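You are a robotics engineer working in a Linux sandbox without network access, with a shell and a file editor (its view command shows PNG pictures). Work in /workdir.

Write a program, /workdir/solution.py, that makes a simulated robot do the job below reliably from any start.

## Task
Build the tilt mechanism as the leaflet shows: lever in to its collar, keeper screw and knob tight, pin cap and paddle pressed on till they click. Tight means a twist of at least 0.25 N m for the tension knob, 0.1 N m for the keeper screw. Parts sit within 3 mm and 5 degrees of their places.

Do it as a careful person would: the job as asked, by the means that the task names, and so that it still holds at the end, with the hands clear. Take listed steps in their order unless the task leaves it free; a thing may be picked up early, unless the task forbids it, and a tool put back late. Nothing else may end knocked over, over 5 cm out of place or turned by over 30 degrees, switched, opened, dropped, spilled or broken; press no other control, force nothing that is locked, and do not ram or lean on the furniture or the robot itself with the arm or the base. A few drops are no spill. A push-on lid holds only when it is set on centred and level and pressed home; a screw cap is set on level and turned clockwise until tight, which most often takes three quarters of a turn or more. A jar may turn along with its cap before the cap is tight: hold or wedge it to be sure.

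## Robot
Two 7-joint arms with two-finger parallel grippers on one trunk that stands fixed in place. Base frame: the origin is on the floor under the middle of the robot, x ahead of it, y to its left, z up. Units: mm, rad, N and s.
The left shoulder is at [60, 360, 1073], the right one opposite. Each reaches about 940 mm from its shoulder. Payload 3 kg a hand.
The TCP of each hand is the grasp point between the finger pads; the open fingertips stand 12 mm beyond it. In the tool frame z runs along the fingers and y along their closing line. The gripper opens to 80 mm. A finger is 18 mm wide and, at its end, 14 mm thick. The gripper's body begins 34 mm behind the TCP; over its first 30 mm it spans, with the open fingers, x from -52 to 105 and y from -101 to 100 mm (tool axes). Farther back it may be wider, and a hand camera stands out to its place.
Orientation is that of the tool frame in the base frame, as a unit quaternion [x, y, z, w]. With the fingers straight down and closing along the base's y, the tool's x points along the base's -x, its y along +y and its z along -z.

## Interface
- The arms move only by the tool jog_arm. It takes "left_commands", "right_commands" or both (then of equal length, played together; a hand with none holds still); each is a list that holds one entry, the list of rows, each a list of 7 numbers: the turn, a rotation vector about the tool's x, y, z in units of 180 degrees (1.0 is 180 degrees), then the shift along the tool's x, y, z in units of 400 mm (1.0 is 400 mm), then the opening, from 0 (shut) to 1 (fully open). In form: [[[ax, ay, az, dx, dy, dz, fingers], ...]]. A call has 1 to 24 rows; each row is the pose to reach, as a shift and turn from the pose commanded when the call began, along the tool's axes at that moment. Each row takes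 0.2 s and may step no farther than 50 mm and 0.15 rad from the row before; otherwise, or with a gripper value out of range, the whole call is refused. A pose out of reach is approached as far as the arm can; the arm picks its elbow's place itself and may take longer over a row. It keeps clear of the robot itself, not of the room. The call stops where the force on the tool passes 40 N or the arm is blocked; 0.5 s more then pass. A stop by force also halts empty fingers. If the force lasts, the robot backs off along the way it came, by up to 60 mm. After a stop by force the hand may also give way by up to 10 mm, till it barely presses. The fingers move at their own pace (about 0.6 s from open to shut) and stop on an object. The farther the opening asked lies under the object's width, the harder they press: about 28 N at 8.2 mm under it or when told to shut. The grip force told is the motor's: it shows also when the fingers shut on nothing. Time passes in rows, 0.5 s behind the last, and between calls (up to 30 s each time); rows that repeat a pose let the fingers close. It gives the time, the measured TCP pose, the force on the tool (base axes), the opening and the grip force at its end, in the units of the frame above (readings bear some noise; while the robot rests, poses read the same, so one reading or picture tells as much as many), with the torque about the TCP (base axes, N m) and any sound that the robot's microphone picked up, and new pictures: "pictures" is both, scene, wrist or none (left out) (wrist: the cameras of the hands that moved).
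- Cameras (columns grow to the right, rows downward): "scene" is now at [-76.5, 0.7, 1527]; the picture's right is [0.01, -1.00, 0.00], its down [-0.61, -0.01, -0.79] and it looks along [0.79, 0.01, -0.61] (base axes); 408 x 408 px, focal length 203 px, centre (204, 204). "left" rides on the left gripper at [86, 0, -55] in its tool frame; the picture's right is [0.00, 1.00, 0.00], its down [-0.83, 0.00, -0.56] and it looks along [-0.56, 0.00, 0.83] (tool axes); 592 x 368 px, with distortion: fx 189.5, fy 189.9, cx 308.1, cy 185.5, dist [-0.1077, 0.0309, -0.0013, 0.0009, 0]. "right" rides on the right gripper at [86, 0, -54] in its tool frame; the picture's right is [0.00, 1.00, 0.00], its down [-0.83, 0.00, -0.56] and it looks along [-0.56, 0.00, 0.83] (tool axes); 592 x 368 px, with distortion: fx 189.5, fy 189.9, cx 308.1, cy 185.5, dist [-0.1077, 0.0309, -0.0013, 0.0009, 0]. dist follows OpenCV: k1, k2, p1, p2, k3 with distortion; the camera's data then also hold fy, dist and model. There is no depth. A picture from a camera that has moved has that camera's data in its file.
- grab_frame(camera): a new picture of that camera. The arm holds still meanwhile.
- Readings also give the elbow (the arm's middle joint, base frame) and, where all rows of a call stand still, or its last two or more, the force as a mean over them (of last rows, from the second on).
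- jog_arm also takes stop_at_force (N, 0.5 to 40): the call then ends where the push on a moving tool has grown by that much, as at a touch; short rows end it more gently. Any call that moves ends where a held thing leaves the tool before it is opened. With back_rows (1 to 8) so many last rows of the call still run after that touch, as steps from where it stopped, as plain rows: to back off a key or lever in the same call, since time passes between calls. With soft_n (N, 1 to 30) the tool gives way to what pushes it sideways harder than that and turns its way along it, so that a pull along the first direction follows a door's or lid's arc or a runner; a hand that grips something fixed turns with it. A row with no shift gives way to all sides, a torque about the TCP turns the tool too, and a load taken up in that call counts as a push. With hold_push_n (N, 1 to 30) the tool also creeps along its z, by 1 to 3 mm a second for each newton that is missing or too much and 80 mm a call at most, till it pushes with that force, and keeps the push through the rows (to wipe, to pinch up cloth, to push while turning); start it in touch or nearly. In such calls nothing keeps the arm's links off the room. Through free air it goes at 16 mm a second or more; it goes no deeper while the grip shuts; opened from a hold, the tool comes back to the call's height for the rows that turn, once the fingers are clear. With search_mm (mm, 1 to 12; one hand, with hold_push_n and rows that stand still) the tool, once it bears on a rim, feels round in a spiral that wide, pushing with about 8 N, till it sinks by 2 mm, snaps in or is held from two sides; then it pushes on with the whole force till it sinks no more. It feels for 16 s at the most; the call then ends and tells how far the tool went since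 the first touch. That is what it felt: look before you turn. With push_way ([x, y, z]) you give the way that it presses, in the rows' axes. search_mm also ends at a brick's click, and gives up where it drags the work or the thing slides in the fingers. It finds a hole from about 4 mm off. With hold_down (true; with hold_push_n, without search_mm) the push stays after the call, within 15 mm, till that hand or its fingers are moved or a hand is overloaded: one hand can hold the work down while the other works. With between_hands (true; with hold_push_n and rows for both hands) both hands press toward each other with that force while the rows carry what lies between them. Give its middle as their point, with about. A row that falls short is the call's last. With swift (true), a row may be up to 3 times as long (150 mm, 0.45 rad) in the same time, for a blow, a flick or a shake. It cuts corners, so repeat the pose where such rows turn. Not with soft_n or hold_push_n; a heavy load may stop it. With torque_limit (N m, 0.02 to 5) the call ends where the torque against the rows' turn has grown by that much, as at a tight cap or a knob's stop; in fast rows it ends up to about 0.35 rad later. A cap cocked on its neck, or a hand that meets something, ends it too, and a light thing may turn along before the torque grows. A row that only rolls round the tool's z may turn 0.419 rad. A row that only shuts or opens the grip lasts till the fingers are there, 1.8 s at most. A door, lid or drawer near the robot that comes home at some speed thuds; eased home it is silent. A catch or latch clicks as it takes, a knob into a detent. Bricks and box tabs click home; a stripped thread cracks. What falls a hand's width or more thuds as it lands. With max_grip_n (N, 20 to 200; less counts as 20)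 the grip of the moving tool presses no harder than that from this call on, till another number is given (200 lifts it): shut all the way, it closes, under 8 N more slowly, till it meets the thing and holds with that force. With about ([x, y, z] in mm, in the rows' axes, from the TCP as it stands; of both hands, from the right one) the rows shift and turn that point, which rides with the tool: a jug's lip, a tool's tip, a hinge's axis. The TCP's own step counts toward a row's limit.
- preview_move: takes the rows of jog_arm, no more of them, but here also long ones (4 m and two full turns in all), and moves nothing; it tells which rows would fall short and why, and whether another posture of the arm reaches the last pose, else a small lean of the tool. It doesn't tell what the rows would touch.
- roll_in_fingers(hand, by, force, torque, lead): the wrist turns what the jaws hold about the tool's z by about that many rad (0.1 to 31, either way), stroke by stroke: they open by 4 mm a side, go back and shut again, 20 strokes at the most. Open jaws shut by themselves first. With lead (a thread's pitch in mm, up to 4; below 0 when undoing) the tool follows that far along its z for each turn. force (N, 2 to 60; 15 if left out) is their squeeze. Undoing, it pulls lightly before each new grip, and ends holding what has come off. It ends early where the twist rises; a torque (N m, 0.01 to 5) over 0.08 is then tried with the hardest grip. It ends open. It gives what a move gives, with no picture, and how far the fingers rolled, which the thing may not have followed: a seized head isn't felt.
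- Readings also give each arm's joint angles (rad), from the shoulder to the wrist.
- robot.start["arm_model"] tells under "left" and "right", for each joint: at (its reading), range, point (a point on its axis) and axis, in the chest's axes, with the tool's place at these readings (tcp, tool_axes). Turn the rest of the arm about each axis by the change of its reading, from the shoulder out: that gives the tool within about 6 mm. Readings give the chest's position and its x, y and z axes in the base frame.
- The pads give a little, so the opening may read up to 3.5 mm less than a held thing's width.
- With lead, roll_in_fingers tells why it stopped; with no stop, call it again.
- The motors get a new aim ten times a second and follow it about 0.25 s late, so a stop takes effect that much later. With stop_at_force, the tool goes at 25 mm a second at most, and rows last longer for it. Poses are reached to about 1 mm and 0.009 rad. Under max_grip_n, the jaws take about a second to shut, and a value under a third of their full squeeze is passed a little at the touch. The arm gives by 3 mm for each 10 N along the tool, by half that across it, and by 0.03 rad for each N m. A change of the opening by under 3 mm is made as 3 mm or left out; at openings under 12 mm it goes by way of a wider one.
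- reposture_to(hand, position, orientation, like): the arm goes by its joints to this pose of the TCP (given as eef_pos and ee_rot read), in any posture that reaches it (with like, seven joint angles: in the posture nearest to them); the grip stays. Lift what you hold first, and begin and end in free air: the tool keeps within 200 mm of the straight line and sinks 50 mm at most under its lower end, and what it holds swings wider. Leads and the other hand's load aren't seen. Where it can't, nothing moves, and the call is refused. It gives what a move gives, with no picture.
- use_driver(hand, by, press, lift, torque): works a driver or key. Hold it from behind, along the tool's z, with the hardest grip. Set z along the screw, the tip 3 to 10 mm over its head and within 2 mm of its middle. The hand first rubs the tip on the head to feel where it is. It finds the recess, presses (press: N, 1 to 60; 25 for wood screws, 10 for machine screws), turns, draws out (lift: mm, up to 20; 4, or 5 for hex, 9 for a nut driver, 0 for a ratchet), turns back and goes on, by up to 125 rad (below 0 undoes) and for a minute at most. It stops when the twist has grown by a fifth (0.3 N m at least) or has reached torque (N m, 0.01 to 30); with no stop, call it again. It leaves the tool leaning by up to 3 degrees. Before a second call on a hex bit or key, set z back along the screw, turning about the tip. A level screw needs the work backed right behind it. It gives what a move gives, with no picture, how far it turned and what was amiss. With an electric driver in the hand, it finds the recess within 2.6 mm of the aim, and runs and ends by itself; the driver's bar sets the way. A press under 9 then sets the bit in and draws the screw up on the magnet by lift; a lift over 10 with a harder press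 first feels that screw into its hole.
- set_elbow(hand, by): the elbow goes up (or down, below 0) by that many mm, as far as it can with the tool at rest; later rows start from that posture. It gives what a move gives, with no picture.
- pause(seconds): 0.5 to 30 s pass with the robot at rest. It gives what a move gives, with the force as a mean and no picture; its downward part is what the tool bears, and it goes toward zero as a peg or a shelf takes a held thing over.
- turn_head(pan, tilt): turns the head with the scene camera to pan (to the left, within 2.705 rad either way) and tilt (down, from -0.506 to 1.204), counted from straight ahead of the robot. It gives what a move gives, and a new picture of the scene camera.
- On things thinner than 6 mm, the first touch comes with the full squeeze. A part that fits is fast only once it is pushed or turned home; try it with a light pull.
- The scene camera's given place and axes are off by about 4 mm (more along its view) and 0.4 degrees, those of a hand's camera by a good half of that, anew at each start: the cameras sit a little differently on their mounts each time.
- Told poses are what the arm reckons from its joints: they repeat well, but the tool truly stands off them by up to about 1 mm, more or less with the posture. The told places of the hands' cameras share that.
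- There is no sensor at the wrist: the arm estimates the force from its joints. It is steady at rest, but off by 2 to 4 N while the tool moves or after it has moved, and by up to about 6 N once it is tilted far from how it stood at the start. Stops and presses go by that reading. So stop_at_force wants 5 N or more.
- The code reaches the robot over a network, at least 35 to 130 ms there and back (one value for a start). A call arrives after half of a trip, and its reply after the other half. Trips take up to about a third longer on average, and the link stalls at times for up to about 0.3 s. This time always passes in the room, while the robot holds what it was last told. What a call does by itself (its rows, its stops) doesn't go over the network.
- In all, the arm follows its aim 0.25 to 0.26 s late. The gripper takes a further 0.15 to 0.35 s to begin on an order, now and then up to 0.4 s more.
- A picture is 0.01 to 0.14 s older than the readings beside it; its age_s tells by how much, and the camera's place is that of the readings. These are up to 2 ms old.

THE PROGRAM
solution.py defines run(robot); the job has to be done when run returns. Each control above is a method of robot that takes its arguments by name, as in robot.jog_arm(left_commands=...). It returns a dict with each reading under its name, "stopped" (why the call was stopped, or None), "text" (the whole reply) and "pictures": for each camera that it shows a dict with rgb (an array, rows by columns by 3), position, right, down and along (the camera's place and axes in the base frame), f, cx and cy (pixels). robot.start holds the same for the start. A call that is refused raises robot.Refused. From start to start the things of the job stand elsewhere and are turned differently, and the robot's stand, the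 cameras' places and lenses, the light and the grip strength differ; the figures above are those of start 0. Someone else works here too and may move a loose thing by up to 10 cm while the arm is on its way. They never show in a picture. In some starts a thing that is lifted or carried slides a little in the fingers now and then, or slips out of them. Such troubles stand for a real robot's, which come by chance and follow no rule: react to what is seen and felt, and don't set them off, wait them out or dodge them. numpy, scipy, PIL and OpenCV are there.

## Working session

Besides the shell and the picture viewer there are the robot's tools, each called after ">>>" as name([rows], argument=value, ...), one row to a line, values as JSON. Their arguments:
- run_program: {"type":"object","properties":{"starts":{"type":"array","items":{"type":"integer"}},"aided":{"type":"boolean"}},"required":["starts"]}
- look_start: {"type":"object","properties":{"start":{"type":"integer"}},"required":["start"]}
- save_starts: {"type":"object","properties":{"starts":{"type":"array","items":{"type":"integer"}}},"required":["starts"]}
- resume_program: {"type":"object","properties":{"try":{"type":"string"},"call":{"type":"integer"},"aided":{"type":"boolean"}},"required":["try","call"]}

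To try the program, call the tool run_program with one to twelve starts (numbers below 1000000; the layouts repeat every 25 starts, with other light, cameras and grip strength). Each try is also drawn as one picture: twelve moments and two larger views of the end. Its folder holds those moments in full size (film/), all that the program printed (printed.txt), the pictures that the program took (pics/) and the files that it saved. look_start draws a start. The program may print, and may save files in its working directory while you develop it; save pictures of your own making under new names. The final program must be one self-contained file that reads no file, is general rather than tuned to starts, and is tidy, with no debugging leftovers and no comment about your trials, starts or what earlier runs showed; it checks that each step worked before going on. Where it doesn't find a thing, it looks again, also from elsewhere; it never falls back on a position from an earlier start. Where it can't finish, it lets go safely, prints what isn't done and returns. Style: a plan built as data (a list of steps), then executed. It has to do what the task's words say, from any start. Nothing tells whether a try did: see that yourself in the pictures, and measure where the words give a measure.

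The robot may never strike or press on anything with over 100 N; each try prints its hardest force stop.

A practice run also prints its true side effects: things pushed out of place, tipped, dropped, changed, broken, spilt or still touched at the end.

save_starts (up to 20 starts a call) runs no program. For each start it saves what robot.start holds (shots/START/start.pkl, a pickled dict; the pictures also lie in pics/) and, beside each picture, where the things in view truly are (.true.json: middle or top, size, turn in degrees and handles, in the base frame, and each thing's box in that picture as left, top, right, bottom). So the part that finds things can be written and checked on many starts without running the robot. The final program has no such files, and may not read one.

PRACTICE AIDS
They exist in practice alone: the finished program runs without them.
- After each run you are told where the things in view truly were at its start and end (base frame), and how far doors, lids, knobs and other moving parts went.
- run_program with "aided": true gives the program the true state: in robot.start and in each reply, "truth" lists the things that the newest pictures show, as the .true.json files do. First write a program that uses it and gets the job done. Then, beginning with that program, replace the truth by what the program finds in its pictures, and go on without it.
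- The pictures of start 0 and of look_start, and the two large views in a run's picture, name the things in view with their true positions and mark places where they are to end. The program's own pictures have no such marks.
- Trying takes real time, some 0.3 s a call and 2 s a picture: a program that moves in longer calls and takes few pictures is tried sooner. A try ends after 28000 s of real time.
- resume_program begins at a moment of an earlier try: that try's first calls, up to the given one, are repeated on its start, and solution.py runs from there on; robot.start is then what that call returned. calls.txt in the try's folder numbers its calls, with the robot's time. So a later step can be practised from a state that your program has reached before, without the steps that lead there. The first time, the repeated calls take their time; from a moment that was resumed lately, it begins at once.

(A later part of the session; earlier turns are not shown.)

```bash
cd /workdir; cat src/h_steps.py
```

```text
# ---------------------------------------------------------------- the steps

KNOB_LEAD = 1.5
SLID_OUT = 182.5  # the screwdriver's tip should be no farther from the left hand's grasp point
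STROKE_LEAD = 0.75  # how far the keeper screw sinks in one stroke
DRIVEN = (-3.8, 0.5)  # between these heights over the driven screw's top the screwdriver's tip is in its recess
LOOSE = 5.5  # and below this one it may be in the recess of the screw that is not yet driven
PRESSES = (8, 14, 20, 25, 29, 33, 36, 42, 50)
NUDGES = [np.zeros(3)] * 2 + [apply(turn(Z, degrees), (size, 0, 0)) for size, degrees in
                              ((1, 0), (1, 180), (1, 90), (1, 270), (2, 45), (2, 225), (2, 135), (2, 315), (2.5, 180), (2.5, 0))]
# The screwdriver's pose as it passes from hand to hand, and the left hand's grips from behind.
# The two hands close crosswise, so that each one's pads true up what the other's leave free.
MEETING = frame((0, 4, 3), (680, -130, 920))
FROM_BEHIND, FROM_ASIDE = grips(180, 29.2, (0,), (90, 270)), PARTS[DRIVER].grips[:2]
# Where the left hand holds against the push of the right one.
BACKINGS = {"cap": SEATS["pin"] @ shift(0, 0, 91.5), "paddle": frame(Y, (LEVER_HOLE[0], 33, 36))}


def clear_ground(bench, poses):
    """Moves aside what stands where the plate is to come."""
    for name in movable(bench):
        if min(gap(SHAPES["plate"], pose, apply(bench.pose(name), SHAPES[name].cloud)) for pose in poses) < 9:
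            set_aside(bench, name)


def hold_board(bench, hand):
    """Presses the board down with the shut fingers; the push lasts till the hand is moved."""
    spots = apply(bench.board, list(itertools.product((-150, -110, -70, -30), hand.side * np.arange(260, 440, 35), [17])))
    ways = [[shift(spot + up * Z) @ turn(Z, roll) @ DOWN for up in (0, 70)] for spot in spots for roll in (0, 45, -45, 90, -90)]
    best, _ = bench.rate(hand, ways, 0, bench.cloud(hand), tight=6)
    if best is None:
        raise Trouble("there is no room to hold the board")
    bench.travel(hand, ways[best][1], 0)
    hand.feel(shift(0, 0, -8) @ ways[best][0], step=3)
    hand.rows([hand.aim] * 6, hold_push_n=20, hold_down=True)


def draw_plate(bench):
    """Hooks the shut fingers behind the nearer cheek and draws the plate toward the robot."""
    plate = bench.poses["plate"]
    toward = -np.sign(plate[0, 1]) * plate[:3, 1]
    pull = toward * np.clip(plate[0, 3] - 790, 30, 90)
    clear_ground(bench, [shift(share * pull) @ plate for share in (0.5, 1)])
    hooks = [shift(10 * toward) @ plate @ shift(-5, 0, 52) @ turn(Z, 90 * np.sign(plate[0, 1])) @ turn(Y, pitch) @ DOWN
             for pitch in (-15, -22, -29)]
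    rated = [(*bench.rate(hand, [[hook, shift(0, 0, 40) @ hook] for hook in hooks], 0, bench.points()), hand) for hand in bench.hands]
    best, _, hand = min(rated, key=lambda r: r[1])
    if best is None:
        raise Trouble("the plate is out of reach")
    bench.park(hand)
    hold_board(bench, hand.other)
    bench.travel(hand, shift(0, 0, 40) @ hooks[best], 0)
    if not hand.feel(hooks[best], step=4):
        hand.feel(shift(pull + 10 * toward + 14 * Z) @ hooks[best], force=36, step=5)
    hand.feel(shift(-6 * toward) @ hand.aim, shift(0, 0, 40) @ hand.aim, force=15, step=5)
    hand.other.line(shift(0, 0, 30) @ hand.other.aim, step=6)


def bring_plate(bench):
    work = bench.board @ WORK
    clear_ground(bench, [work])
    if "plate" not in bench.poses:
        locate(bench, "plate")
    if apart(bench.poses["plate"], work) > 6:
        if not direct_move(bench, "plate", on_floor(work), bench.hands, movable(bench)):
            draw_plate(bench)
            withdraw(bench)
            survey(bench)  # the board may have slid along
        hand = fetch(bench, "plate", on_floor(work)).hand
        set_down(bench, hand, on_floor(work))
    sight_plate(bench, bench.left)
    if apart(bench.poses["plate"], work) > 10:
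        raise Trouble("the plate is not at the place for the work")


def bring(bench, name):
    """Fetches a part and holds it before its seat; returns the turn that it has there."""
    hand = bench.hand_for(name)
    if bench.watcher is not hand:
        sight_plate(bench, hand)
    fetch(bench, name, in_seat(bench, name))
    return approach(bench, hand, in_seat(bench, name))


def take_aim(bench, hand):
    """Measures the load and, where enough of it shows, the plate in one picture."""
    shot = hand.look()
    shot.blockers.append((hand.other.shape(), hand.other.pose))
    if hand.held != DRIVER:
        check_load(bench, hand, shot)
    found = fit_plate(bench, bench.poses["plate"], [shot], 1.5, (4, 3, 2, 1.5))
    if found.support > 0.3 and found.count > 100:
        bench.poses["plate"] = found.pose


def insert(bench, hand, spin):
    """Slides the load into its seat by feel; where it bears on something, tries a little to the sides."""
    name, part = hand.held, PARTS[hand.held]
    take_aim(bench, hand)
    seat, way = bench.seat(name), np.array(part.way, float)
    at = lambda point: seat @ shift(point) @ spin @ hand.grip.pose
    hand.feel(at(way[0]))
    depth = way[0, 2]
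    for count, nudge in enumerate(NUDGES):
        ahead = [(*way[np.abs(way[:, 2] - depth).argmin(), :2], depth), *way[way[:, 2] < depth], way[-1] - 3 * Z]
        hand.feel(*(at(point + nudge[:2] @ part.stray) for point in ahead), force=part.push if count else 6, step=part.pace)
        if not hand.bears(hand.grip):
            raise Trouble(f"the {name} has left the fingers")
        depth = (inv(seat) @ bench.pose(name))[2, 3]
        if depth - way[-1, 2] <= part.home + count * part.give:
            bench.mounted[name] = inv(bench.poses["plate"]) @ seat @ shift(way[-1])
            return
        hand.line(shift(4 * seat[:3, 2]) @ hand.aim, step=4)
        depth += 4
    hand.feel(shift((way[0, 2] - depth) * seat[:3, 2]) @ hand.aim, force=20, step=4)
    raise Trouble(f"the {name} does not go in")


def mount(bench, name):
    hand = bench.hand_for(name)
    if name not in bench.mounted:
        insert(bench, hand, bring(bench, name))
        let_go(hand)
    check_seat(bench, hand, name)


def set_screw(bench, name):
    mount(bench, name)
    check_seat(bench, bench.right, "keeper")


def touch(bench, hand, spot):
    """Sets the shut fingertips against a spot whose z points out of it; returns the force read before the touch."""
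    pitches = [(pitch, spin) for pitch in (-28, -40, -55, 40, 55) for spin in range(0, 360, 15)]
    tips = [turn(Z, spin) @ turn(Y, pitch) @ DOWN @ shift(9.2 * np.sign(pitch), 0, -12.4) for pitch, spin in pitches]
    ways = [[spot @ shift(0, 0, out) @ tip for out in (4, 10, 20)] for tip in tips]
    best, _ = bench.rate(hand, ways, 0, bench.cloud(hand), [abs(pitch) / 15 for pitch, _ in pitches], 0)
    if best is None:
        raise Trouble(f"the {hand.name} hand has no room to press")
    bench.travel(hand, ways[best][-1], 0)
    hand.feel(ways[best][0], step=4)
    idle = hand.force
    if not hand.feel(spot @ shift(0, 0, -8) @ tips[best], force=5, step=1):
        raise Trouble(f"the {hand.name} hand felt nothing to press on")
    return idle


def shove_plate(bench, hand, distance):
    """Pushes the plate along the board by its cheek, away from the hand's own side."""
    away = -hand.side * Y
    bench.park(hand)
    hold_board(bench, hand.other)
    touch(bench, hand, bench.poses["plate"] @ frame(-away, (-20, 33 * hand.side, 45)))
    hand.feel(shift((distance + 8) * away) @ hand.aim, force=30, step=3)  # the arm gives by that much
    hand.feel(shift(-18 * away) @ hand.aim, force=15, step=5)
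    hand.other.line(shift(0, 0, 30) @ hand.other.aim, step=6)
    bench.poses["plate"] = shift(distance * away) @ bench.poses["plate"]
    sight_plate(bench, hand)


def part_from_plate(bench, name):
    """Makes room for a finger behind a part that lies against the plate's side: pushes it off with the plate, and the plate back."""
    hand = bench.left if bench.middle(name)[1] > bench.poses["plate"][1, 3] else bench.right
    shove_plate(bench, hand.other, 25)
    shove_plate(bench, hand, hand.side * (bench.poses["plate"] - bench.board @ WORK)[1, 3])


def clicked(bench):
    return any("snap" in sound or "click" in sound for hand in bench.hands for sound in hand.sounds)


def squeeze(bench, idles):
    """Presses with both hands across the plate, equally hard and harder step by step, till it clicks; then eases off."""
    left, right = bench.hands
    ways = [-hand.side * bench.poses["plate"][:3, 1] for hand in bench.hands]
    forces, out = (PRESSES[:5], 0) if right.held else (PRESSES, 12)
    for force in forces:
        goals = [shift(way * np.clip((force + (hand.force - idle) @ way) / 2.4, 0, 6)) @ hand.aim
                 for hand, way, idle in zip(bench.hands, ways, idles)]
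        reply = left.rows([blend(left.aim, goals[0], 0.5), goals[0]], partner=[blend(right.aim, goals[1], 0.5), goals[1]])
        if clicked(bench) or reply["stopped"]:
            break
    eased = [[shift(share * ((hand.pose - hand.aim)[:3, 3] - out * way)) @ hand.aim for share in np.linspace(0, 1, 9)[1:]]
             for hand, way in zip(bench.hands, ways)]
    left.rows(eased[0], partner=eased[1])


def press_on(bench, name):
    """The right hand pushes a part on till it clicks, while the left one holds against it."""
    left, right = bench.hands
    if name == "paddle" and name not in bench.mounted:
        bench.mounted["lever"] = check_seat(bench, right, "lever")
    spin = None if name in bench.mounted else bring(bench, name)
    if spin is not None:
        left.sounds, right.sounds = [], []
    if not clicked(bench):
        idle = touch(bench, left, bench.poses["plate"] @ BACKINGS[name])
        if spin is not None:
            own = right.force
            insert(bench, right, spin)
            if name == "cap" and not clicked(bench):  # let go too early, it may spring off
                squeeze(bench, (idle, own))
            let_go(right)
            if not clicked(bench) and seated(bench, name, [right.look()]) is None:
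                left.feel(shift(15 * bench.poses["plate"][:3, 1]) @ left.aim, force=15, step=5)
                check_seat(bench, right, name)
                idle = touch(bench, left, bench.poses["plate"] @ BACKINGS[name])
        if not clicked(bench):
            squeeze(bench, (idle, touch(bench, right, bench.pose(name) @ shift(0, 0, SHAPES[name].size[2] + 2))))
        left.feel(shift(15 * bench.poses["plate"][:3, 1]) @ left.aim, force=15, step=5)
    check_seat(bench, right, name)
    if not clicked(bench):
        raise Trouble(f"the {name} has not clicked")


def screw_on_knob(bench):
    """Sets the knob on the stud and turns it till it is down and tight."""
    hand = bench.left
    if "knob" in bench.mounted:
        grip, place = PARTS["knob"].grips[0], on_floor(bench.pose("knob"))
        cost, pose = access(bench, hand, "knob", grip, place, bench.cloud(hand, "knob"))
        if cost == np.inf:
            raise Trouble("there is no room to turn the knob")
        bench.travel(hand, shift(0, 0, 50) @ pose @ grip.pose, grip.width + 12)
        hand.feel(pose @ grip.pose, step=4)
    else:
        insert(bench, hand, bring(bench, "knob"))
        grip, hand.held, hand.grip = hand.grip, None, None
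    to_go, tight = (bench.mounted["knob"] - SEATS["knob"])[2, 3], False
    for _ in range(8):
        reply = hand.work("roll_in_fingers", by=20, force=30, torque=0.4, lead=KNOB_LEAD)
        to_go, tight = to_go - reply["fingers rolled"] * KNOB_LEAD / (2 * np.pi), "twist" in (reply["stopped"] or "")
        if reply["stopped"] or to_go < -5:
            break
    if tight and to_go > 3.5:  # it has jammed on the way down
        hand.work("roll_in_fingers", by=-3, force=30, torque=1, lead=-KNOB_LEAD)
    bench.mounted["knob"] = SEATS["knob"] @ shift(0, 0, 0 if tight and to_go < 3.5 else np.clip(to_go, 5, 10))
    hand.asked = 0
    hand.fingers(grip.width + 10)
    hand.feel(shift(0, 0, 45) @ hand.aim, force=12, step=5)
    if not (tight and to_go < 3.5):
        raise Trouble("the knob is not down and tight")
    check_seat(bench, hand, "knob")


def hand_over(bench, giver, choices):
    """Passes the screwdriver to the other hand, which takes it in one of the given grips."""
    taker = giver.other
    bench.park(taker)
    bench.travel(giver, MEETING @ giver.grip.pose)
    shots = [giver.look()]
    check_load(bench, giver, shots[0])
    ways = [[bench.pose(DRIVER) @ grip.pose @ shift(0, 0, -out) for out in (0, 25, 55)] for grip in choices]
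    best, _ = bench.rate(taker, ways, 46, bench.cloud(taker), [grip.cost for grip in choices])
    if best is None:
        raise Trouble("there is no room to pass the screwdriver")
    bench.travel(taker, ways[best][-1], 46)
    shots.append(taker.look())
    shots[1].blockers.append((giver.shape(), giver.pose))
    pose = fit(SHAPES[DRIVER], bench.pose(DRIVER), shots, (1.5, 1.5, 1.5, 1, 1, 1)).pose
    rolls, openings = [0, 7.5, -7.5, 15, -15], []
    for roll in rolls:  # the opening is least where the pads lie on flats of the handle
        grip = replace(choices[best], pose=turn(Z, roll) @ choices[best].pose)
        taker.fingers(46)
        if not taker.feel(pose @ grip.pose, force=8, step=5):
            taker.fingers(0)
        if not grip.width + 0.6 < taker.opening < 38:
            break
        openings.append(taker.opening)
        if len(openings) == 5:
            rolls.append(rolls[np.argmin(openings)])
    grip = replace(grip, width=np.clip(taker.opening, grip.width, 33))
    if not taker.bears(grip):
        taker.fingers(46)
        taker.feel(ways[best][-1], force=15, step=5)
        raise Trouble(f"the {taker.name} hand did not get hold of the screwdriver")
    taker.held, taker.move, taker.grip = DRIVER, replace(giver.move, grip=grip), grip
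    giver.grip = replace(giver.grip, width=38)
    let_go(giver)
    giver.line(giver.aim @ shift(0, 0, -50), step=15)
    bench.park(giver)


def sight_tip(hand):
    """Measures where the screwdriver's tip is: how far out by a touch on the board below, and how far aside by sight."""
    touched, length = hand.feel(shift(0, 0, -70) @ hand.aim, force=5), hand.pose[2, 3] - BOARD
    hand.line(shift(0, 0, 45) @ hand.aim, step=10)
    tip = find_tip(hand.look(), length) if touched and hand.bears(hand.grip) else None
    if tip is not None:
        hand.grip = replace(hand.grip, pose=shift(-hand.move.grip.pose[:3, 3]) @ hand.move.grip.pose @ swing(tip, Z) @ shift(-tip))
    return tip


def reseat(hand, tip):
    """Stands the screwdriver on its tip and brings the hand over it; with a soft grip, rocks the hand down the handle."""
    hand.line(shift(0, 0, -35) @ hand.aim, step=10)
    hand.feel(shift(0, 0, -25) @ hand.aim, force=5)
    hand.line(hand.aim @ shift(tip[0], tip[1], 2), step=1.5)
    for _ in range(6):
        if tip[2] > SLID_OUT and hand.pose[2, 3] - BOARD > SLID_OUT - 4 and hand.bears(hand.grip):
            hand.rows([hand.aim @ turn(Y, 6 * np.sin(k * np.pi / 4)) for k in range(1, 17)], hold_push_n=20, max_grip_n=20)
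    hand.rows([hand.aim] * 3, max_grip_n=200)
    hand.rise(12)


def true_up(bench, hand):
    """Finds the screwdriver's tip over a free spot, and reseats it if it points far aside or has slid out.

    The fingers close across the table, so that a screwdriver that slips out topples along it and not over its edge.
    """
    spots = apply(bench.board, list(itertools.product(range(-70, 1, 10), range(200, 391, 10), [0])))
    room = cKDTree(bench.points(DRIVER)[:, :2]).query(spots[:, :2])[0]
    spot = spots[(np.minimum(room, 70) + 0.1 * (spots[:, 0] + spots[:, 1])).argmax()]
    bench.park(hand.other)
    bench.travel(hand, shift(spot + (hand.grip.pose[2, 3] + 25) * Z) @ turn(Z, -90) @ DOWN)
    tip = sight_tip(hand)
    for _ in range(2):
        if tip is not None and (norm(tip[:2] / (7, 4)) > 1 or tip[2] > SLID_OUT):
            reseat(hand, tip)
            tip = sight_tip(hand)
    return tip is not None and norm(tip[:2]) < 12 and tip[2] < SLID_OUT + 6


def lay_driver(bench, hand):
    """For a screwdriver that has slid down in the left hand: stands its tip on the board, leans it over and lets go."""
    spot = apply(bench.board, (-65, 220, 0))
    hand.grip = replace(hand.grip, pose=shift(0, 0, 216 - hand.grip.pose[2, 3]) @ hand.grip.pose, width=45)
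    bench.park(hand.other)
    bench.travel(hand, shift(spot + 245 * Z) @ turn(Z, 90) @ DOWN)
    hand.feel(shift(0, 0, -90) @ hand.aim, force=5, step=3)
    hand.feel(*(about(shift(0, 0, 2) @ hand.aim, spot, turn(X, -degrees)) for degrees in range(5, 71, 5)), force=12, step=5)
    bench.poses[DRIVER] = shift(spot + 102 * Y) @ turn(Z, 90) @ resting(DRIVER, *PARTS[DRIVER].rests[0])
    let_go(hand)


def pick_driver(bench):
    """Ends with the screwdriver in the right hand; where that cannot get at it, the left one passes it over."""
    if fetch(bench, DRIVER, on_floor(MEETING)).hand is bench.left:
        hand_over(bench, bench.left, FROM_ASIDE)


def take_driver(bench):
    """Ends with the screwdriver held from behind by the left hand."""
    if bench.left.held != DRIVER:
        pick_driver(bench)
        lay = bench.right.move.source
        flats = inv(lay) @ frame(lay[:3, 2], lay[:3, 3])
        hand_over(bench, bench.right, [replace(grip, pose=flats @ grip.pose) for grip in FROM_BEHIND])
    if not true_up(bench, bench.left):
        if bench.left.bears(bench.left.grip):
            return_driver(bench)
        raise Trouble("the screwdriver does not sit straight in the left hand")


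def screw_top(bench):
    """The top of the keeper screw's head, once it is driven home."""
    return bench.seat("screw") @ shift(0, 0, SHAPES["screw"].size[2])


def stroke(bench, hand, stray):
    """Winds the screwdriver back, sets its tip on the screw, presses, turns it by three quarters and lifts it.

    stray is how far the tip has moved in the tool's frame since it was seen; the turn takes that back.
    Returns the tip's height over the driven screw's top, whether the screw bore a firm twist, and the new stray.
    """
    back = np.degrees(hand.arm.limits[6, 1] - 0.5 - hand.joints[6])
    shares = np.r_[np.linspace(0, 1, int(abs(back) / 18) + 2)[1:], 1]
    hand.rows([about(hand.aim, bench.pose(DRIVER)[:3, 3], turn(Z, share * back)) for share in shares], swift=True)
    take_aim(bench, hand)
    hand.aim, hand.doubt = hand.pose, np.zeros(2)
    spot, yaw = screw_top(bench)[:3, 3], heading(bench.pose(DRIVER))
    aimed = lambda: hand.aim @ inv(hand.grip.pose)
    turned = lambda: (yaw - heading(aimed()) + 30) % 360 - 30
    at = lambda z, degrees: shift(*spot[:2], z) @ turn(Z, yaw - degrees) @ hand.grip.pose @ shift(stray * (degrees / 270 - 1))
    twist = lambda steps, **limit: hand.rows([at(aimed()[2, 3], turned() + step) for step in steps], hold_push_n=10, **limit)

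    hand.feel(at(aimed()[2, 3] - 3, 0), at(spot[2] - 6, 0), force=5, step=1.5)
    twist([0] * 3)
    tight = False
    for _ in range(8):
        if tight or turned() > 260 or not hand.bears(hand.grip):
            break
        if twist(np.arange(4, 272 - turned(), 4)[:23], torque_limit=0.3)["stopped"] or hand.moment[2] > 0.3:
            twist([0, 0, 0, 3, 6, 9, 12, 12, 12])
            tight = hand.moment[2] > 0.4
    if tight:
        twist([-4, -8])
    height = bench.pose(DRIVER)[2, 3] - spot[2]
    take_aim(bench, hand)
    stray = 0.6 * np.r_[(screw_top(bench) - bench.pose(DRIVER))[:2, 3], 0] @ hand.pose[:3, :3]  # the rest springs back
    hand.rise(12)
    return height, tight, stray


def turn_down(bench, hand, stray):
    """Makes strokes while each one sinks by what the thread allows; returns how many, and whether the screw is tight."""
    before = None
    for count in itertools.count(1):
        height, tight, stray = stroke(bench, hand, stray)
        gain, before = min(LOOSE - height, STROKE_LEAD) if count == 1 else before - height, height
        if not hand.bears(hand.grip):
            raise Trouble("the screwdriver has left the fingers")
        if tight or height < DRIVEN[0] or not 0.2 < gain / STROKE_LEAD < 2.2:
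            return count, tight and DRIVEN[0] < height < DRIVEN[1]


def drive_screw(bench):
    """Turns the keeper screw in till it is down and tight. Where the strokes stop gaining, the tip is measured anew."""
    misses = 0
    while misses < 6:
        take_driver(bench)
        approach(bench, bench.left, Place(screw_top(bench), np.outer((12, 26), Z), 0))
        strokes, tight = turn_down(bench, bench.left, NUDGES[int(misses)])
        if tight:
            bench.mounted["screw"], bench.screw_tight = SEATS["screw"], True
            return bench.left.line(shift(0, 0, 25) @ bench.left.aim, step=10)
        misses += 1 if strokes < 3 else 0.2
    raise Trouble("the keeper screw is not down and tight")


def return_driver(bench):
    home = bench.homes.get(DRIVER)
    if home is None:
        return
    if bench.left.held == DRIVER:
        hand_over(bench, bench.left, FROM_ASIDE)
    else:
        pick_driver(bench)
    places = [on_floor(shift(-nearer, 0, up) @ home) for nearer in (0, 8, 16, 24) for up in (0, 4)]  # it may have lain at the edge of reach
    costs = [access(bench, bench.right, DRIVER, bench.right.move.grip, place, bench.cloud(bench.right))[0] for place in places]
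    set_down(bench, bench.right, places[np.argmin(costs + 0.7 * np.arange(len(places)))])
    locate(bench, DRIVER)
    there = bench.poses[DRIVER]
    if norm(bench.middle(DRIVER) - apply(home, SHAPES[DRIVER].middle)) > 38 or angle(there[:3, 2], home[:3, 2]) > 20:
        raise Trouble("the screwdriver is not back in its place")
    del bench.homes[DRIVER]


def withdraw(bench):
    for hand in bench.hands:
        bench.park(hand)


# ---------------------------------------------------------------- the plan

PLAN = [
    ("find the parts", survey),
    ("bring the plate within reach of both hands", bring_plate),
    ("calibrate the hand cameras on the plate", calibrate_cameras),
    ("set the rubber stop on its peg", mount, "stop"),
    ("lower the housing between the cheeks", mount, "housing"),
    ("push the pivot pin through", mount, "pin"),
    ("press the pin cap on", press_on, "cap"),
    ("set the spring over the stud", mount, "spring"),
    ("set the sleeve over the spring", mount, "sleeve"),
    ("lay the washer on the spring", mount, "washer"),
    ("screw the tension knob on tight", screw_on_knob),
    ("push the lever in to its collar", mount, "lever"),
    ("set the keeper over the lever", mount, "keeper"),
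    ("set the keeper screw in its hole", set_screw, "screw"),
    ("tighten the keeper screw", drive_screw),
    ("put the screwdriver back", return_driver),
    ("press the paddle on", press_on, "paddle"),
    ("stand the gas lift in the socket", mount, "gas lift"),
    ("take the hands away", withdraw),
]
TRIES = 9


def put_down(bench, hand):
    """Sets the load down where it came from, or else on a free spot."""
    name, cloud = hand.held, bench.cloud(hand)
    known = {"plate": [bench.board @ WORK], DRIVER: [bench.homes.get(DRIVER)]}.get(name, []) + [hand.move.source]
    free = (pose for spot in free_spots(bench, name) for pose in free_poses(bench, name, spot, PARTS[name].rests))
    for place in map(on_floor, itertools.chain(known, free)):
        if access(bench, hand, name, hand.move.grip, place, cloud)[0] < np.inf:
            return set_down(bench, hand, place)
    raise Trouble(f"there is no place to set the {name} down")


def recover(bench):
    """After a trouble: notes what the hands have lost and sets down what they hold, except a screwdriver ready for use."""
    bench.watcher = None
    for hand in bench.hands:
        name = hand.held
        ready = name == DRIVER and hand.move.grip.pose[2, 2] < -0.99
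        if hand.drift > 1.7 and name != "plate":
            bench.unwind(hand)
        if name and not hand.pinches():
            toppled = shift(bench.middle(name)) @ resting(name, *LYING)
            bench.poses[name] = grounded(name, toppled if ready else bench.pose(name), BOARD)
            hand.held = hand.grip = None
        elif name and not ready:
            put_down(bench, hand)
        elif name and not hand.bears(hand.grip):
            lay_driver(bench, hand)


def resume(bench, action):
    """Gets ready to try a step again; the keeper and its screw may have been upset as long as they are loose."""
    recover(bench)
    if action not in (drive_screw, return_driver) and bench.left.held:
        return_driver(bench)
    for name in ("keeper", "screw"):
        if name in bench.mounted and not bench.screw_tight:
            check_seat(bench, bench.right, name)


def attempt(bench, action, *arguments):
    try:
        action(bench, *arguments)
        return True
    except Trouble as trouble:
        print(f"  trouble: {trouble}")
    except (ValueError, LookupError) as error:  # a reckoning that fails must not leave a load in the air
        print(f"  trouble: {error!r}")
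    return False


def give_up(bench, steps):
    for action in (recover, return_driver, withdraw):
        if "board" in bench.poses:
            any(attempt(bench, action) for _ in range(2))
    print("Not done: " + "; ".join(title for title, *_ in steps))


def run(robot):
    bench, index, failures, went_well = Bench(robot), 0, [0] * len(PLAN), True
    while index < len(PLAN):
        title, action, *part = PLAN[index]
        print(title)
        went_well = (went_well or attempt(bench, resume, action)) and attempt(bench, action, *part)
        failures[index] += not went_well
        if failures[index] == TRIES:
            return give_up(bench, PLAN[index:])
        undone = [i for i, (_, _, *part) in enumerate(PLAN[:index]) if part and part[0] not in bench.mounted]
        index = min(undone + [index + went_well])
    print("The tilt mechanism is built.")
```

```bash
cd /workdir; cat src/f_sight.py src/b_parts.py
```

```text
# ---------------------------------------------------------------- looking

class NoView(Trouble):
    """A place cannot be looked at."""


def view(bench, hand, points, distance, earlier=(), *unhidden, steep=False):
    """A picture of the points from a free side on which little hides them, and on which no earlier one was taken."""
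    bench.park(hand.other)
    target, points = (points.min(0) + points.max(0)) / 2, points[::len(points) // 40 + 1]
    blockers = [(shape, inv(pose)) for shape, pose in bench.things(*unhidden)]
    _, extents, axes = np.linalg.svd(points - points.mean(0))
    across = np.eye(3) - np.outer(axes[0], axes[0]) * (extents[0] > 3 * extents[1])  # a rod has to be seen from around it
    tools, costs = [], []
    for azimuth, tilt, farther in itertools.product(range(-120, 121, 20), (0, -11, -22, 12), (1, 1.17, 1.35)):
        tool = turn(Z, azimuth) @ turn(Y, tilt) @ DOWN
        camera = tool @ hand.lens
        eye = target - unit(camera[:3, 2] - 0.45 * steep * camera[:3, 1]) * distance * farther
        hidden = np.any([shape.hides(apply(back, points), apply(back, eye), 0) for shape, back in blockers], 0)
        repeats = sum(ramp(angle(across @ camera[:3, 2], across @ shot.camera[:3, 2]), 35, 15) for shot in earlier)
        tools.append(shift(eye - camera[:3, 3]) @ tool)
        costs.append(8 * hidden.mean() + 5 * repeats + abs(tilt) / 30 + 3 * (farther - 1) + apart(tools[-1], hand.aim) / 200)
    best, _ = bench.rate(hand, [[tool] for tool in tools], 80, bench.cloud(hand), costs, 15)
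    if best is None:
        raise NoView(f"the {hand.name} hand has no place to look from")
    bench.travel(hand, tools[best], 80)
    return hand.look()


def views(bench, hand, name, pose, count, earlier=()):
    """Pictures of a part from several sides; the loose screw shows best from close above."""
    shots, steep = list(earlier), name == "screw" and name not in bench.mounted
    distance = 105 if steep else 125 + 0.45 * SHAPES[name].size.max()
    for _ in range(count):
        shots.append(view(bench, hand, apply(pose, SHAPES[name].cloud), distance, shots, name, steep=steep))
    return shots


def looker(bench, name, point):
    """The hand to look at a point with: the part's own, unless the point lies well on the other side."""
    hand = bench.hand_for(name)
    return hand if (point[1] - bench.board[1, 3]) * hand.side > -120 else hand.other


def levelled(bench, name, pose):
    """The pose set flat on the board or the table, if it is nearly so."""
    axis, middle = pose[:3, 2], apply(pose, SHAPES[name].middle)
    for slope, _ in PARTS[name].rests:
        level = unit(axis * (1, 1, 0) + 1e-6 * X) * np.cos(np.radians(slope)) + Z * np.sin(np.radians(slope))
        flat = about(pose, middle, swing(axis, level))
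        for height in (BOARD, TABLE):
            if angle(axis, level) < 6 and abs(grounded(name, flat, height) - flat)[2, 3] < 2.5:
                return grounded(name, flat, height)
    return pose


def either_way(name, pose):
    return [pose, pose @ shift(0, 0, SHAPES[name].size[2]) @ turn(X, 180)]


def collar_end(bench, shots, pose):
    """The loose lever's pose, slid along itself and turned round till its collar and its ends fit too."""
    starts = [end @ shift(0, 0, z) for end in either_way("lever", pose) for z in range(-21, 22, 3)]
    slack = (1, 1, 1, 0.3, 0.3, 0.3)
    return ranked(fit(SHAPES["lever"], start, shots, slack, (3, 2, 1.5), bench.things("lever")) for start in starts)[0].pose


def open_end(bench, shots, pose):
    """The loose cap's pose, turned over if its hole shows at the other end."""
    ends = either_way("cap", pose)
    facing = lambda shot, i: unit(ends[i][:3, 3] - shot.camera[:3, 3]) @ ends[i][:3, 2]
    while True:
        shot, i = max(itertools.product(shots, (0, 1)), key=lambda pair: facing(*pair))
        if facing(shot, i) > 0.45 or len(shots) > 4:
            return ends[i if find_ring(shot, ends[i], 6, 2)[0] > 0.3 else 1 - i]
        shots = views(bench, shot.hand, "cap", pose, 1, shots)


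def confirm(bench, name, pose, least):
    """Looks closely at where a loose part is thought to be; returns the best fit, and notes it if it has the least support."""
    hand = looker(bench, name, apply(pose, SHAPES[name].middle))
    shots = views(bench, hand, name, pose, 3 if name == "screw" else 2)
    evidence = Evidence(shots, bench.board, bench.things(name))
    found = evidence.examine(name, pose)
    if found.support < 0.4 or head_down(name, found.pose):
        found = evidence.scrutinise(name, pose, pose)
        if found.support > 0.08 and name not in ("screw", "plate"):  # one more view decides
            shots = views(bench, hand, name, found.pose, 1, shots)
            found = Evidence(shots, bench.board, bench.things(name)).scrutinise(name, pose, found.pose)
    if found.support > least:
        right_way = {"cap": open_end, "lever": collar_end}.get(name)
        pose = right_way(bench, shots, found.pose) if right_way else found.pose
        bench.poses[name] = levelled(bench, name, either_way(name, pose)[name in REVERSIBLE and bool(pose[2, 2] < 0)])
        bench.missing.pop(name, None)
        bench.rivals.pop(name, None)
    return found


def likely_poses(bench, name):
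    """Yields where a missing part may be: where it was last seen, then around there, then all over the table."""
    last, radius = bench.missing.get(name), 120 + SHAPES[name].size.max() / 2
    if last is not None:
        yield from [last, *bench.rivals.get(name, ())]
    start = apply(bench.board, (0, 400 * bench.hand_for(name).side, 0)) if last is None else apply(last, SHAPES[name].middle)
    centres = sorted(apply(bench.board, list(itertools.product((-120, 70), range(-450, 631, 180), [0]))), key=lambda c: norm(c - start))
    patch = np.array(list(itertools.product((-60, 0, 60), (-60, 0, 60), [5])))
    for centre in [start * (1, 1, 0) + BOARD * Z] + centres:
        shots = []
        try:
            for _ in range(2):
                shots.append(view(bench, looker(bench, name, centre), centre + patch, 200, shots))
        except NoView:
            continue
        evidence = Evidence(shots, bench.board, bench.things())
        fits = evidence.search(name, centre, radius)
        if name not in ("screw", "plate"):
            fits += [evidence.loosen(name, pose, 12) for pose in itertools.islice(evidence.tumbled(name, centre, radius), 3)]
        yield from (found.pose for found in distinct(name, fits)[:2] if found.support > 0.18)


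def locate(bench, name):
    """Makes sure where a loose part lies; a place where it hardly shows, or that has twice been tried in vain, comes last."""
    if name in bench.poses:
        bench.missing[name] = bench.poses.pop(name)
    doubtful = []
    for pose in likely_poses(bench, name):
        in_vain = sum(norm(apply(pose, SHAPES[name].middle) - point) < 40 for point in bench.vain[name]) > 1
        with suppress(NoView):
            doubtful.append(Fit(pose, 0.21, 0) if in_vain else confirm(bench, name, pose, 0.21))
        if name in bench.poses:
            return
    bench.vain[name] = []
    for found in distinct(name, doubtful)[:2]:
        if found.support > 0.12 and confirm(bench, name, found.pose, 0.12).support > 0.12:
            return
    raise Trouble(f"the {name} is not to be found")


def distinct(name, fits):
    """The fits that are not at the place of a better one, best first."""
    fits = ranked(fits)
    middles = [apply(found.pose, SHAPES[name].middle) for found in fits]
    return [found for i, found in enumerate(fits) if all(norm(middles[i] - other) > 20 for other in middles[:i])]


def fit_plate(bench, pose, shots, slack, reaches):
    """Fits the plate, with what is on it, near the pose."""
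    blockers = bench.things("plate", *bench.mounted) + [(SHAPES[name], pose @ seat) for name, seat in bench.mounted.items()]
    found = fit(SHAPES["plate"], pose, shots, (slack, slack, 1, 0, 0, slack / 2), reaches, blockers, pose)
    found.pose = grounded("plate", found.pose, BOARD)
    return found


def sight_plate(bench, hand, shots=()):
    """Measures the plate anew; if it is not where it was, looks for it around there."""
    plate = bench.poses["plate"]
    shots = list(shots) or views(bench, hand, "plate", plate, 1)
    found = fit_plate(bench, plate, shots, 2, (4, 3, 2, 1.5))
    if found.support < 0.3:
        shots = views(bench, hand, "plate", plate, 2, shots)
        evidence = Evidence(shots, bench.board, bench.things("plate", *bench.mounted))
        poses = [plate] + [found.pose for found in evidence.search("plate", plate[:3, 3], 260)]
        found = max((fit_plate(bench, pose, shots, 6, (8, 6, 4, 3, 2, 1.5)) for pose in poses), key=lambda f: f.support)
        if found.support < 0.22:
            raise Trouble("the plate is not to be found")
    bench.poses["plate"], bench.watcher = found.pose, hand


def check_load(bench, hand, shot):
    """Measures how the part lies in the fingers."""
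    name = hand.held
    pose, blockers = bench.pose(name), bench.things(name)
    if name == "screw":  # the lower it hangs, the nearer to the camera its head shows
        contrast, centre = find_ring(shot, pose @ shift(0, 0, 14.6), 3.6, 5.2)
        nearer = centre @ unit(apply(inv(pose), shot.camera[:3, 3]) * (1, 1, 0))
        pose = pose @ shift(0, 0, -np.clip(nearer, 0, 2.5) * (contrast > 0 and not hand.grip.rough))
    elif name == DRIVER:
        pose = fit(SHAPES[name], pose, [shot], (1, 0.3, 1.5, 0.3, 0.3, 0.1), (6, 4, 3, 2, 1.5), blockers, hand.pose).pose
    else:  # it may have slid down between the pads; too little of the cap shows to tell
        down = unit(hand.pose[:3, 1] * hand.pose[2, 1] - Z)
        fits = [fit(SHAPES[name], shift(slid * down) @ pose, [shot], (1, 0.1, 0.5, 0.2, 0.4, 0.2), blockers=blockers, axes=hand.pose)
                for slid in ((0,) if name == "cap" else (0, 3, 6, 9))]
        merits = [max(fits[0].support, 0.19), *(found.support * share for found, share in zip(fits[1:], (0.86, 0.76, 0.68)))]
        pose = fits[np.argmax(merits)].pose
    hand.grip = replace(hand.grip, pose=inv(pose) @ hand.pose)


def seated(bench, name, shots):
    """The pose of a part if the shots show it where it was put on the plate, else None."""
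    put = bench.pose(name)
    if name == "screw":  # it shows best by filling the dark hole in the keeper
        hole = bench.poses["plate"] @ shift(*SCREW_HOLE, 59.5)
        return put if max(find_ring(shot, hole, 5.5, 1.8)[0] for shot in shots) < 0.55 else None
    found = fit(SHAPES[name], put, shots, (2, 2, 2, 2, 2, 2), (5, 4, 3, 2, 1.5), bench.things(name))
    off = (apply(inv(put) @ found.pose, SHAPES[name].middle) - SHAPES[name].middle) / (3.5, 3.5, 6 if name == "cap" else 3.5)
    return found.pose if found.support > PARTS[name].plain and norm(off) < 1 and angle(found.pose[:3, 2], put[:3, 2]) < 9 else None


def check_seat(bench, hand, name):
    """Looks whether a part is where it was put on the plate, and returns its pose there; if not, it counts as loose."""
    shots = []
    for count in (1 + (name == "cap"), 1, 1):  # from one side, a cap that has fallen right down looks seated
        shots = views(bench, hand, name, bench.pose(name), count, shots)
        sight_plate(bench, hand, shots)
        pose = seated(bench, name, shots)
        if pose is not None:
            return inv(bench.poses["plate"]) @ pose
    bench.poses[name] = bench.pose(name)
    del bench.mounted[name]
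    raise Trouble(f"the {name} is not in its seat")


def survey(bench):
    """Looks over the table with both hands, and finds the board and the parts."""
    shots = []
    for hand, places in ((bench.left, ((630, 170), (740, 200), (750, 440), (630, 460))),
                         (bench.right, ((630, -70), (740, -100), (750, -340), (630, -360)))):
        hand.fingers(80)
        own = [hand.look()]
        for x, y in places:
            hand.line(shift(x, y, 925) @ turn(Y, 12 * (x > 700)) @ DOWN)
            own.append(hand.look())
        hand.line(parked(hand))
        find_pads(hand, own[:3])
        calibrate(hand, own)
        shots += own
    board = find_board(shots)
    if board.support < 0.15:
        raise Trouble("the parts board is not to be found")
    bench.poses = {"board": board.pose, "surroundings": board.pose}
    ground = apply(board.pose, list(itertools.product(range(-160, 161, 10), range(-430, 431, 10), [0])))
    for hand in bench.hands:
        colours = [shot.sample(shot.smooth, shot.project(ground[shot.sees(ground)])) for shot in shots if shot.hand is hand]
        hand.wood = np.median(np.vstack(colours), 0)
    for least, name in itertools.product((0.33, 0.15), PARTS):
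        if name not in bench.poses:
            found, *others = distinct(name, Evidence(shots, bench.board, bench.things()).search(name, bench.board[:3, 3], 999))
            if found.support > least:
                bench.poses[name] = levelled(bench, name, found.pose)
                bench.rivals[name] = [other.pose for other in others[:3] if other.support > 0.75 * found.support]
    for name in PARTS:
        if name not in bench.poses:
            with suppress(Trouble):  # it may yet show when its neighbours are gone
                locate(bench, name)


def calibrate_cameras(bench):
    for hand in bench.hands[::-1]:
        shots = views(bench, hand, "plate", bench.poses["plate"], 4)
        sight_plate(bench, hand, shots)
        bench.poses["plate"] = grounded("plate", calibrate(hand, shots, bench.poses["plate"]), BOARD)


# ---------------------------------------------------------------- the parts: how they look, lie, are held and go in

@dataclass(eq=False)
class Grip:
    pose: np.ndarray  # the tool in the part's frame
    width: float
    cost: float = 0
    rough: bool = False  # good only for moving the part to a better place
    doubt: float = 0  # how much narrower than width the part may turn out between the fingers
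    play: float = 12  # how much wider the fingers stand as they come down
    squeeze: float = 0  # the opening asked to hold the part
    hand: str = None  # the only hand that may use it


@dataclass
class Part:
    hand: str
    paints: list  # colours, each with the range of z that has it
    rests: list  # how it may lie: the slope of its z and its spin about it; the proper way comes first
    spin: float  # it is the same when turned about its z by this much
    grips: list
    way: list = ()  # the shifts from its seat through which it goes in
    home: float = 3  # how far short of the way's last point it may stop
    plain: float = 0.3  # the least share of its edges that shows when it is in its seat
    cradle: np.ndarray = None  # where the board keeps it
    pace: float = 2  # its step into the seat, in mm a row
    push: float = 9  # the force at which it counts as held up on its way in
    stray: tuple = (X, Y)  # the ways in which it may be off when it is held up, the likelier one first
    give: float = 0  # how much farther short it may stop after each try to the side

    @cached_property
    def turns(self):
        return np.array([turn(Z, degrees) for degrees in np.arange(0, 360, self.spin)])


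def grips(z, width, pitches, spins=(0,), at=(0, 0), x=0, back=0, cost=0, **kind):
    """Grips across a part at the height z, the first pitch and spin being the best. Pitch 0 is from its top."""
    return [Grip(shift(*at, z) @ turn(Z, spin) @ turn(Y, pitch) @ DOWN @ shift(x, 0, -back), width,
                 cost + 0.7 * i + 0.1 * j, **kind) for i, pitch in enumerate(pitches) for j, spin in enumerate(spins)]


def any_way(name, closing, width, centres, backs=(9,), xs=(0,)):
    """Rough grips from all round a closing line; of each kind of value the first is the best."""
    hand, cloud = gripper_shape(width + 7), SHAPES[name].cloud
    found = [Grip(shift(centre) @ swing(Y, sign * unit(closing)) @ turn(Y, pitch) @ DOWN @ shift(x, 0, -back), width, AWKWARD + i + j + k, True, 2, 7)
             for (i, centre), (j, back), (k, x) in itertools.product(*map(enumerate, (centres, backs, xs)))
             for sign in (1, -1)[:1 + (PARTS[name].spin == 360)] for pitch in range(0, 360, 15)]
    return [grip for grip in found if hand.distance(apply(inv(grip.pose), cloud)).min() > 1]


def along(*heights):
    return np.outer(heights, Z)


def straight(start, end=0):
    return [(0, 0, start), (0, 0, end)]


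def lowest(name, pose):
    return apply(pose, SHAPES[name].corners)[:, 2].min()


def grounded(name, pose, height):
    return shift(0, 0, height - lowest(name, pose)) @ pose


def resting(name, slope, spin):
    """The pose of a part that lies on a floor at the origin."""
    pose = turn(Y, 90 - slope) @ turn(Z, spin)
    return grounded(name, shift(-apply(pose, SHAPES[name].middle)) @ pose, 0)


DRIVER = "screwdriver"
PEBBLES = ("stop", "cap", "washer", "knob", "keeper", "screw")  # small and solid enough to be taken from any side
REVERSIBLE = ("stop", "spring", "sleeve", "washer")  # the same either way up
AWKWARD = 7  # grips of this cost are the last resort
UPRIGHT, LYING, INVERTED, SIDES = (90, 0), (0, 0), (-90, 0), [(0, 90), (0, -90), (0, 180)]
DARK, GREY = [("dark", 0, 999)], [("grey", 0, 999)]
SOFT = {"squeeze": 18.8, "doubt": 2}
TUMBLED = (45, -45, 60, -60, 90, -90, 135, -135)

# In the order in which they are looked for: what is easy to tell comes first.
PARTS = {
    "plate": Part("left", [("dark", 19, 21)], [UPRIGHT], 360,
                  grips(55, 66, (0, -12, 12, -24, 24), (0, 180), at=(-5, 0))),
    "gas lift": Part("right", [("grey", 0, 85), ("dark", 85, 200)], [LYING], 7.5,
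                     grips(128, 49, (90, -90)) + grips(137, 49, (90, -90), cost=1.5), straight(36), 8, stray=(2 * X, 2 * Y), cradle=frame(-Y, (-78, -140, 28))),
    "housing": Part("left", DARK, [UPRIGHT, *SIDES, INVERTED, (-49, 0), (-38, 180)], 360,
                    grips(66, 39, (0,), (90, 270, 75, 105, 255, 285), at=(SOCKET, 0))
                    + grips(68, 39, (-15, -28, 15), (90, 270), at=(SOCKET, 0), cost=1)
                    + grips(68, 39, (0, -15, -28), (45, 135, 225, 315, 0, 180), at=(SOCKET, 0), cost=2, rough=True)
                    + grips(69, 39, TUMBLED[:4], (90, 270), at=(SOCKET, 0), cost=4), straight(68), plain=0.17, stray=(1.3 * Y, 0.6 * Y)),
    DRIVER: Part("right", [("red", 104, 126), ("dark", 126, 192)], [(4, 0)], 7.5,
                 grips(149, 33, (-107, -100), back=8, hand="right") + grips(149, 33, (-105, -98), back=11, cost=3, play=7, hand="right")
                 + grips(180, 33, (60, 50), back=8, hand="left") + grips(180, 33, (-60, -50), (180,), back=8, hand="left")),
    "paddle": Part("right", DARK, [LYING, (0, 90)], 180,
                   grips(12, 15, (90, 75), (0, 5, -5, 7, -7), back=9)
                   + grips(55, 42.6, (90, -90, 75, -75), back=8, cost=2, rough=True), straight(30), 12, 0.2),
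    "lever": Part("right", DARK, [(-2, 0)], 7.5, grips(118, 7.6, (90, 75), back=6.5) + grips(118, 7.6, (90, -90), back=9.5, cost=2),
                  straight(86), 2, 0.4, stray=(2.8 * X, 1.6 * Y), cradle=frame(-Y, (-139, -80, 14))),
    "pin": Part("left", GREY, [(3, 0)], 15, grips(85, 15.8, (-50, -60, -70), x=-5.7, back=8.7)
                + grips(50, 7.8, (-90, 90), back=8, cost=2, rough=True), straight(90), 4, 0.35, stray=(2 * X, 1.4 * Y), cradle=frame(Y, (-134, 275.3, 14))),
    "washer": Part("left", GREY, [UPRIGHT], 15, grips(11, 34.2, (0,)) + grips(13.4, 34.2, (0,), cost=2), straight(24), 6,
                   cradle=shift(-5, 325, 7)),
    "stop": Part("left", [("red", 0, 99)], [UPRIGHT, LYING], 7.5,
                 grips(15, 22, (0,), **SOFT) + grips(16.3, 22, (-15, -28, 15), cost=1, rough=True, **SOFT)
                 + grips(7, 22, (60, -60, 90), back=7, cost=3, rough=True, **SOFT), straight(50), 8),
    "cap": Part("right", [("orange", 0, 99)], [UPRIGHT, LYING, INVERTED], 15,
                grips(17, 16.8, (-28,)) + grips(16.5, 16.8, (0, -15, 15), cost=1, rough=True)
                + grips(11, 16.8, (-75, -60), back=9, cost=3) + grips(9, 16.8, (60, 90), back=9, cost=4, rough=True)
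                + grips(-0.3, 16.8, (152, -152, 160, -160), cost=4, rough=True), straight(22), 6, 0.36),
    "keeper": Part("right", GREY, [UPRIGHT, *SIDES, INVERTED, (56, 0), (-54, 0)], 360,
                   grips(38, 25.3, (-10, -20, -30), (-90,), at=(-13.5, 0)) + grips(38, 25.3, (10, 20), (90,), at=(-13.5, 0), cost=2)
                   + grips(36, 15.2, (0, -20, 20), (0, 180), at=(-13.5, 0), cost=2, rough=True)
                   + grips(33, 25.3, (-60, 60, -90, 90), (-90, 90), at=(-13.5, 0), back=9, cost=4, rough=True),
                   [(0, 1.5, 26), (0, 1.5, 9), (0, 0, 6), (0, 0, 0)], 2.6, 0.4, pace=1.2, stray=(1.5 * Y, 0.8 * X)),
    "sleeve": Part("left", GREY, [UPRIGHT, LYING], 15,
                   grips(36, 46, (0, -15, -28, 15)) + grips(26, 46, TUMBLED, back=6, cost=3), straight(64), 8),
    "spring": Part("left", GREY, [UPRIGHT, LYING], 15,
                   grips(36, 34, (0, -15, -28, 15)) + grips(28, 34, TUMBLED, back=4, cost=3), straight(64), 2.5),
    "knob": Part("left", DARK, [UPRIGHT, LYING, INVERTED], 15,
                 grips(32, 52.5, (0,), doubt=2) + grips(34, 52.5, (-15, -28, 15), cost=1, rough=True, doubt=2)
                 + grips(28, 52.5, TUMBLED, back=7, cost=3, rough=True, doubt=2), straight(20, 10), 2.5, 0.13),
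    "screw": Part("right", [("speck", 0, 99)], [(14, 0), INVERTED], 15,
                  grips(13.4, 9.6, (76,), x=5.5, back=8.3)
                  + [grip for x in (0, 5, -5) for grip in grips(4, 4.7, (155, 180, 205), x=x, back=6.5, cost=2 + abs(x), rough=True)],
                  [(0.3, 0, 17), (0.3, 0, 10), (0, 0, 7)], 1, pace=0.8, push=6, stray=(0.8 * Y, 0.8 * X), give=0.2),
}

# For parts that have fallen awkwardly: the closing line, the width, and where the pads may lie.
ASIDE = (0, 5, -5)
for part_name, *pinch in [
        ("gas lift", Y, 49, along(124, 108, 140), (2, 8)),
        ("housing", Y, 57.6, [(-30, 0, 30), (-30, 0, 14), (-30, 0, 42), (-55, 0, 30), (-6, 0, 30)], (2, 10)),
        ("housing", X, 39, [(SOCKET, 0, 68)], (4, 9)),
        ("housing", Z, 50.7, [(-4, 0, 25.3), (-4, 18, 25.3), (-4, -18, 25.3)], (4,)),
        (DRIVER, Y, 33, along(149, 175, 125), (8, 3)),
        (DRIVER, Y, 4.6, along(90, 75), (9.5,)),
        ("paddle", Y, 15, along(12)),
        ("paddle", Y, 42.6, along(55)),
        ("paddle", X, 15.4, along(55, 68, 12), (2, 10)),
        ("lever", Y, 7.6, along(118, 95, 145, 60, 170, 35), (9.5,), ASIDE),
        ("pin", Y, 7.8, along(60, 40, 20), (9.5,), ASIDE),
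        ("pin", Y, 15.8, along(85), (9,), ASIDE),
        ("washer", Y, 34.2, along(2.4), (9, 4), ASIDE),
        ("stop", Y, 22, along(7, 11), (9,), ASIDE),
        ("cap", Y, 16.8, along(9, 13, 4), (9,), ASIDE),
        ("keeper", Y, 15.2, [(-13.5, 0, 30)], (4, 10), ASIDE),
        ("keeper", X, 25.3, [(-13.5, 0, 33)], (9,), ASIDE),
        ("sleeve", Y, 46, along(26, 10), (4, 9)),
        ("spring", Y, 34, along(28, 11), (4, 9)),
        ("knob", Y, 52.5, along(28, 14), (4, 9)),
        ("screw", Y, 9.6, along(13.4), (9.6,), ASIDE)]:
    PARTS[part_name].grips += any_way(part_name, *pinch)
```

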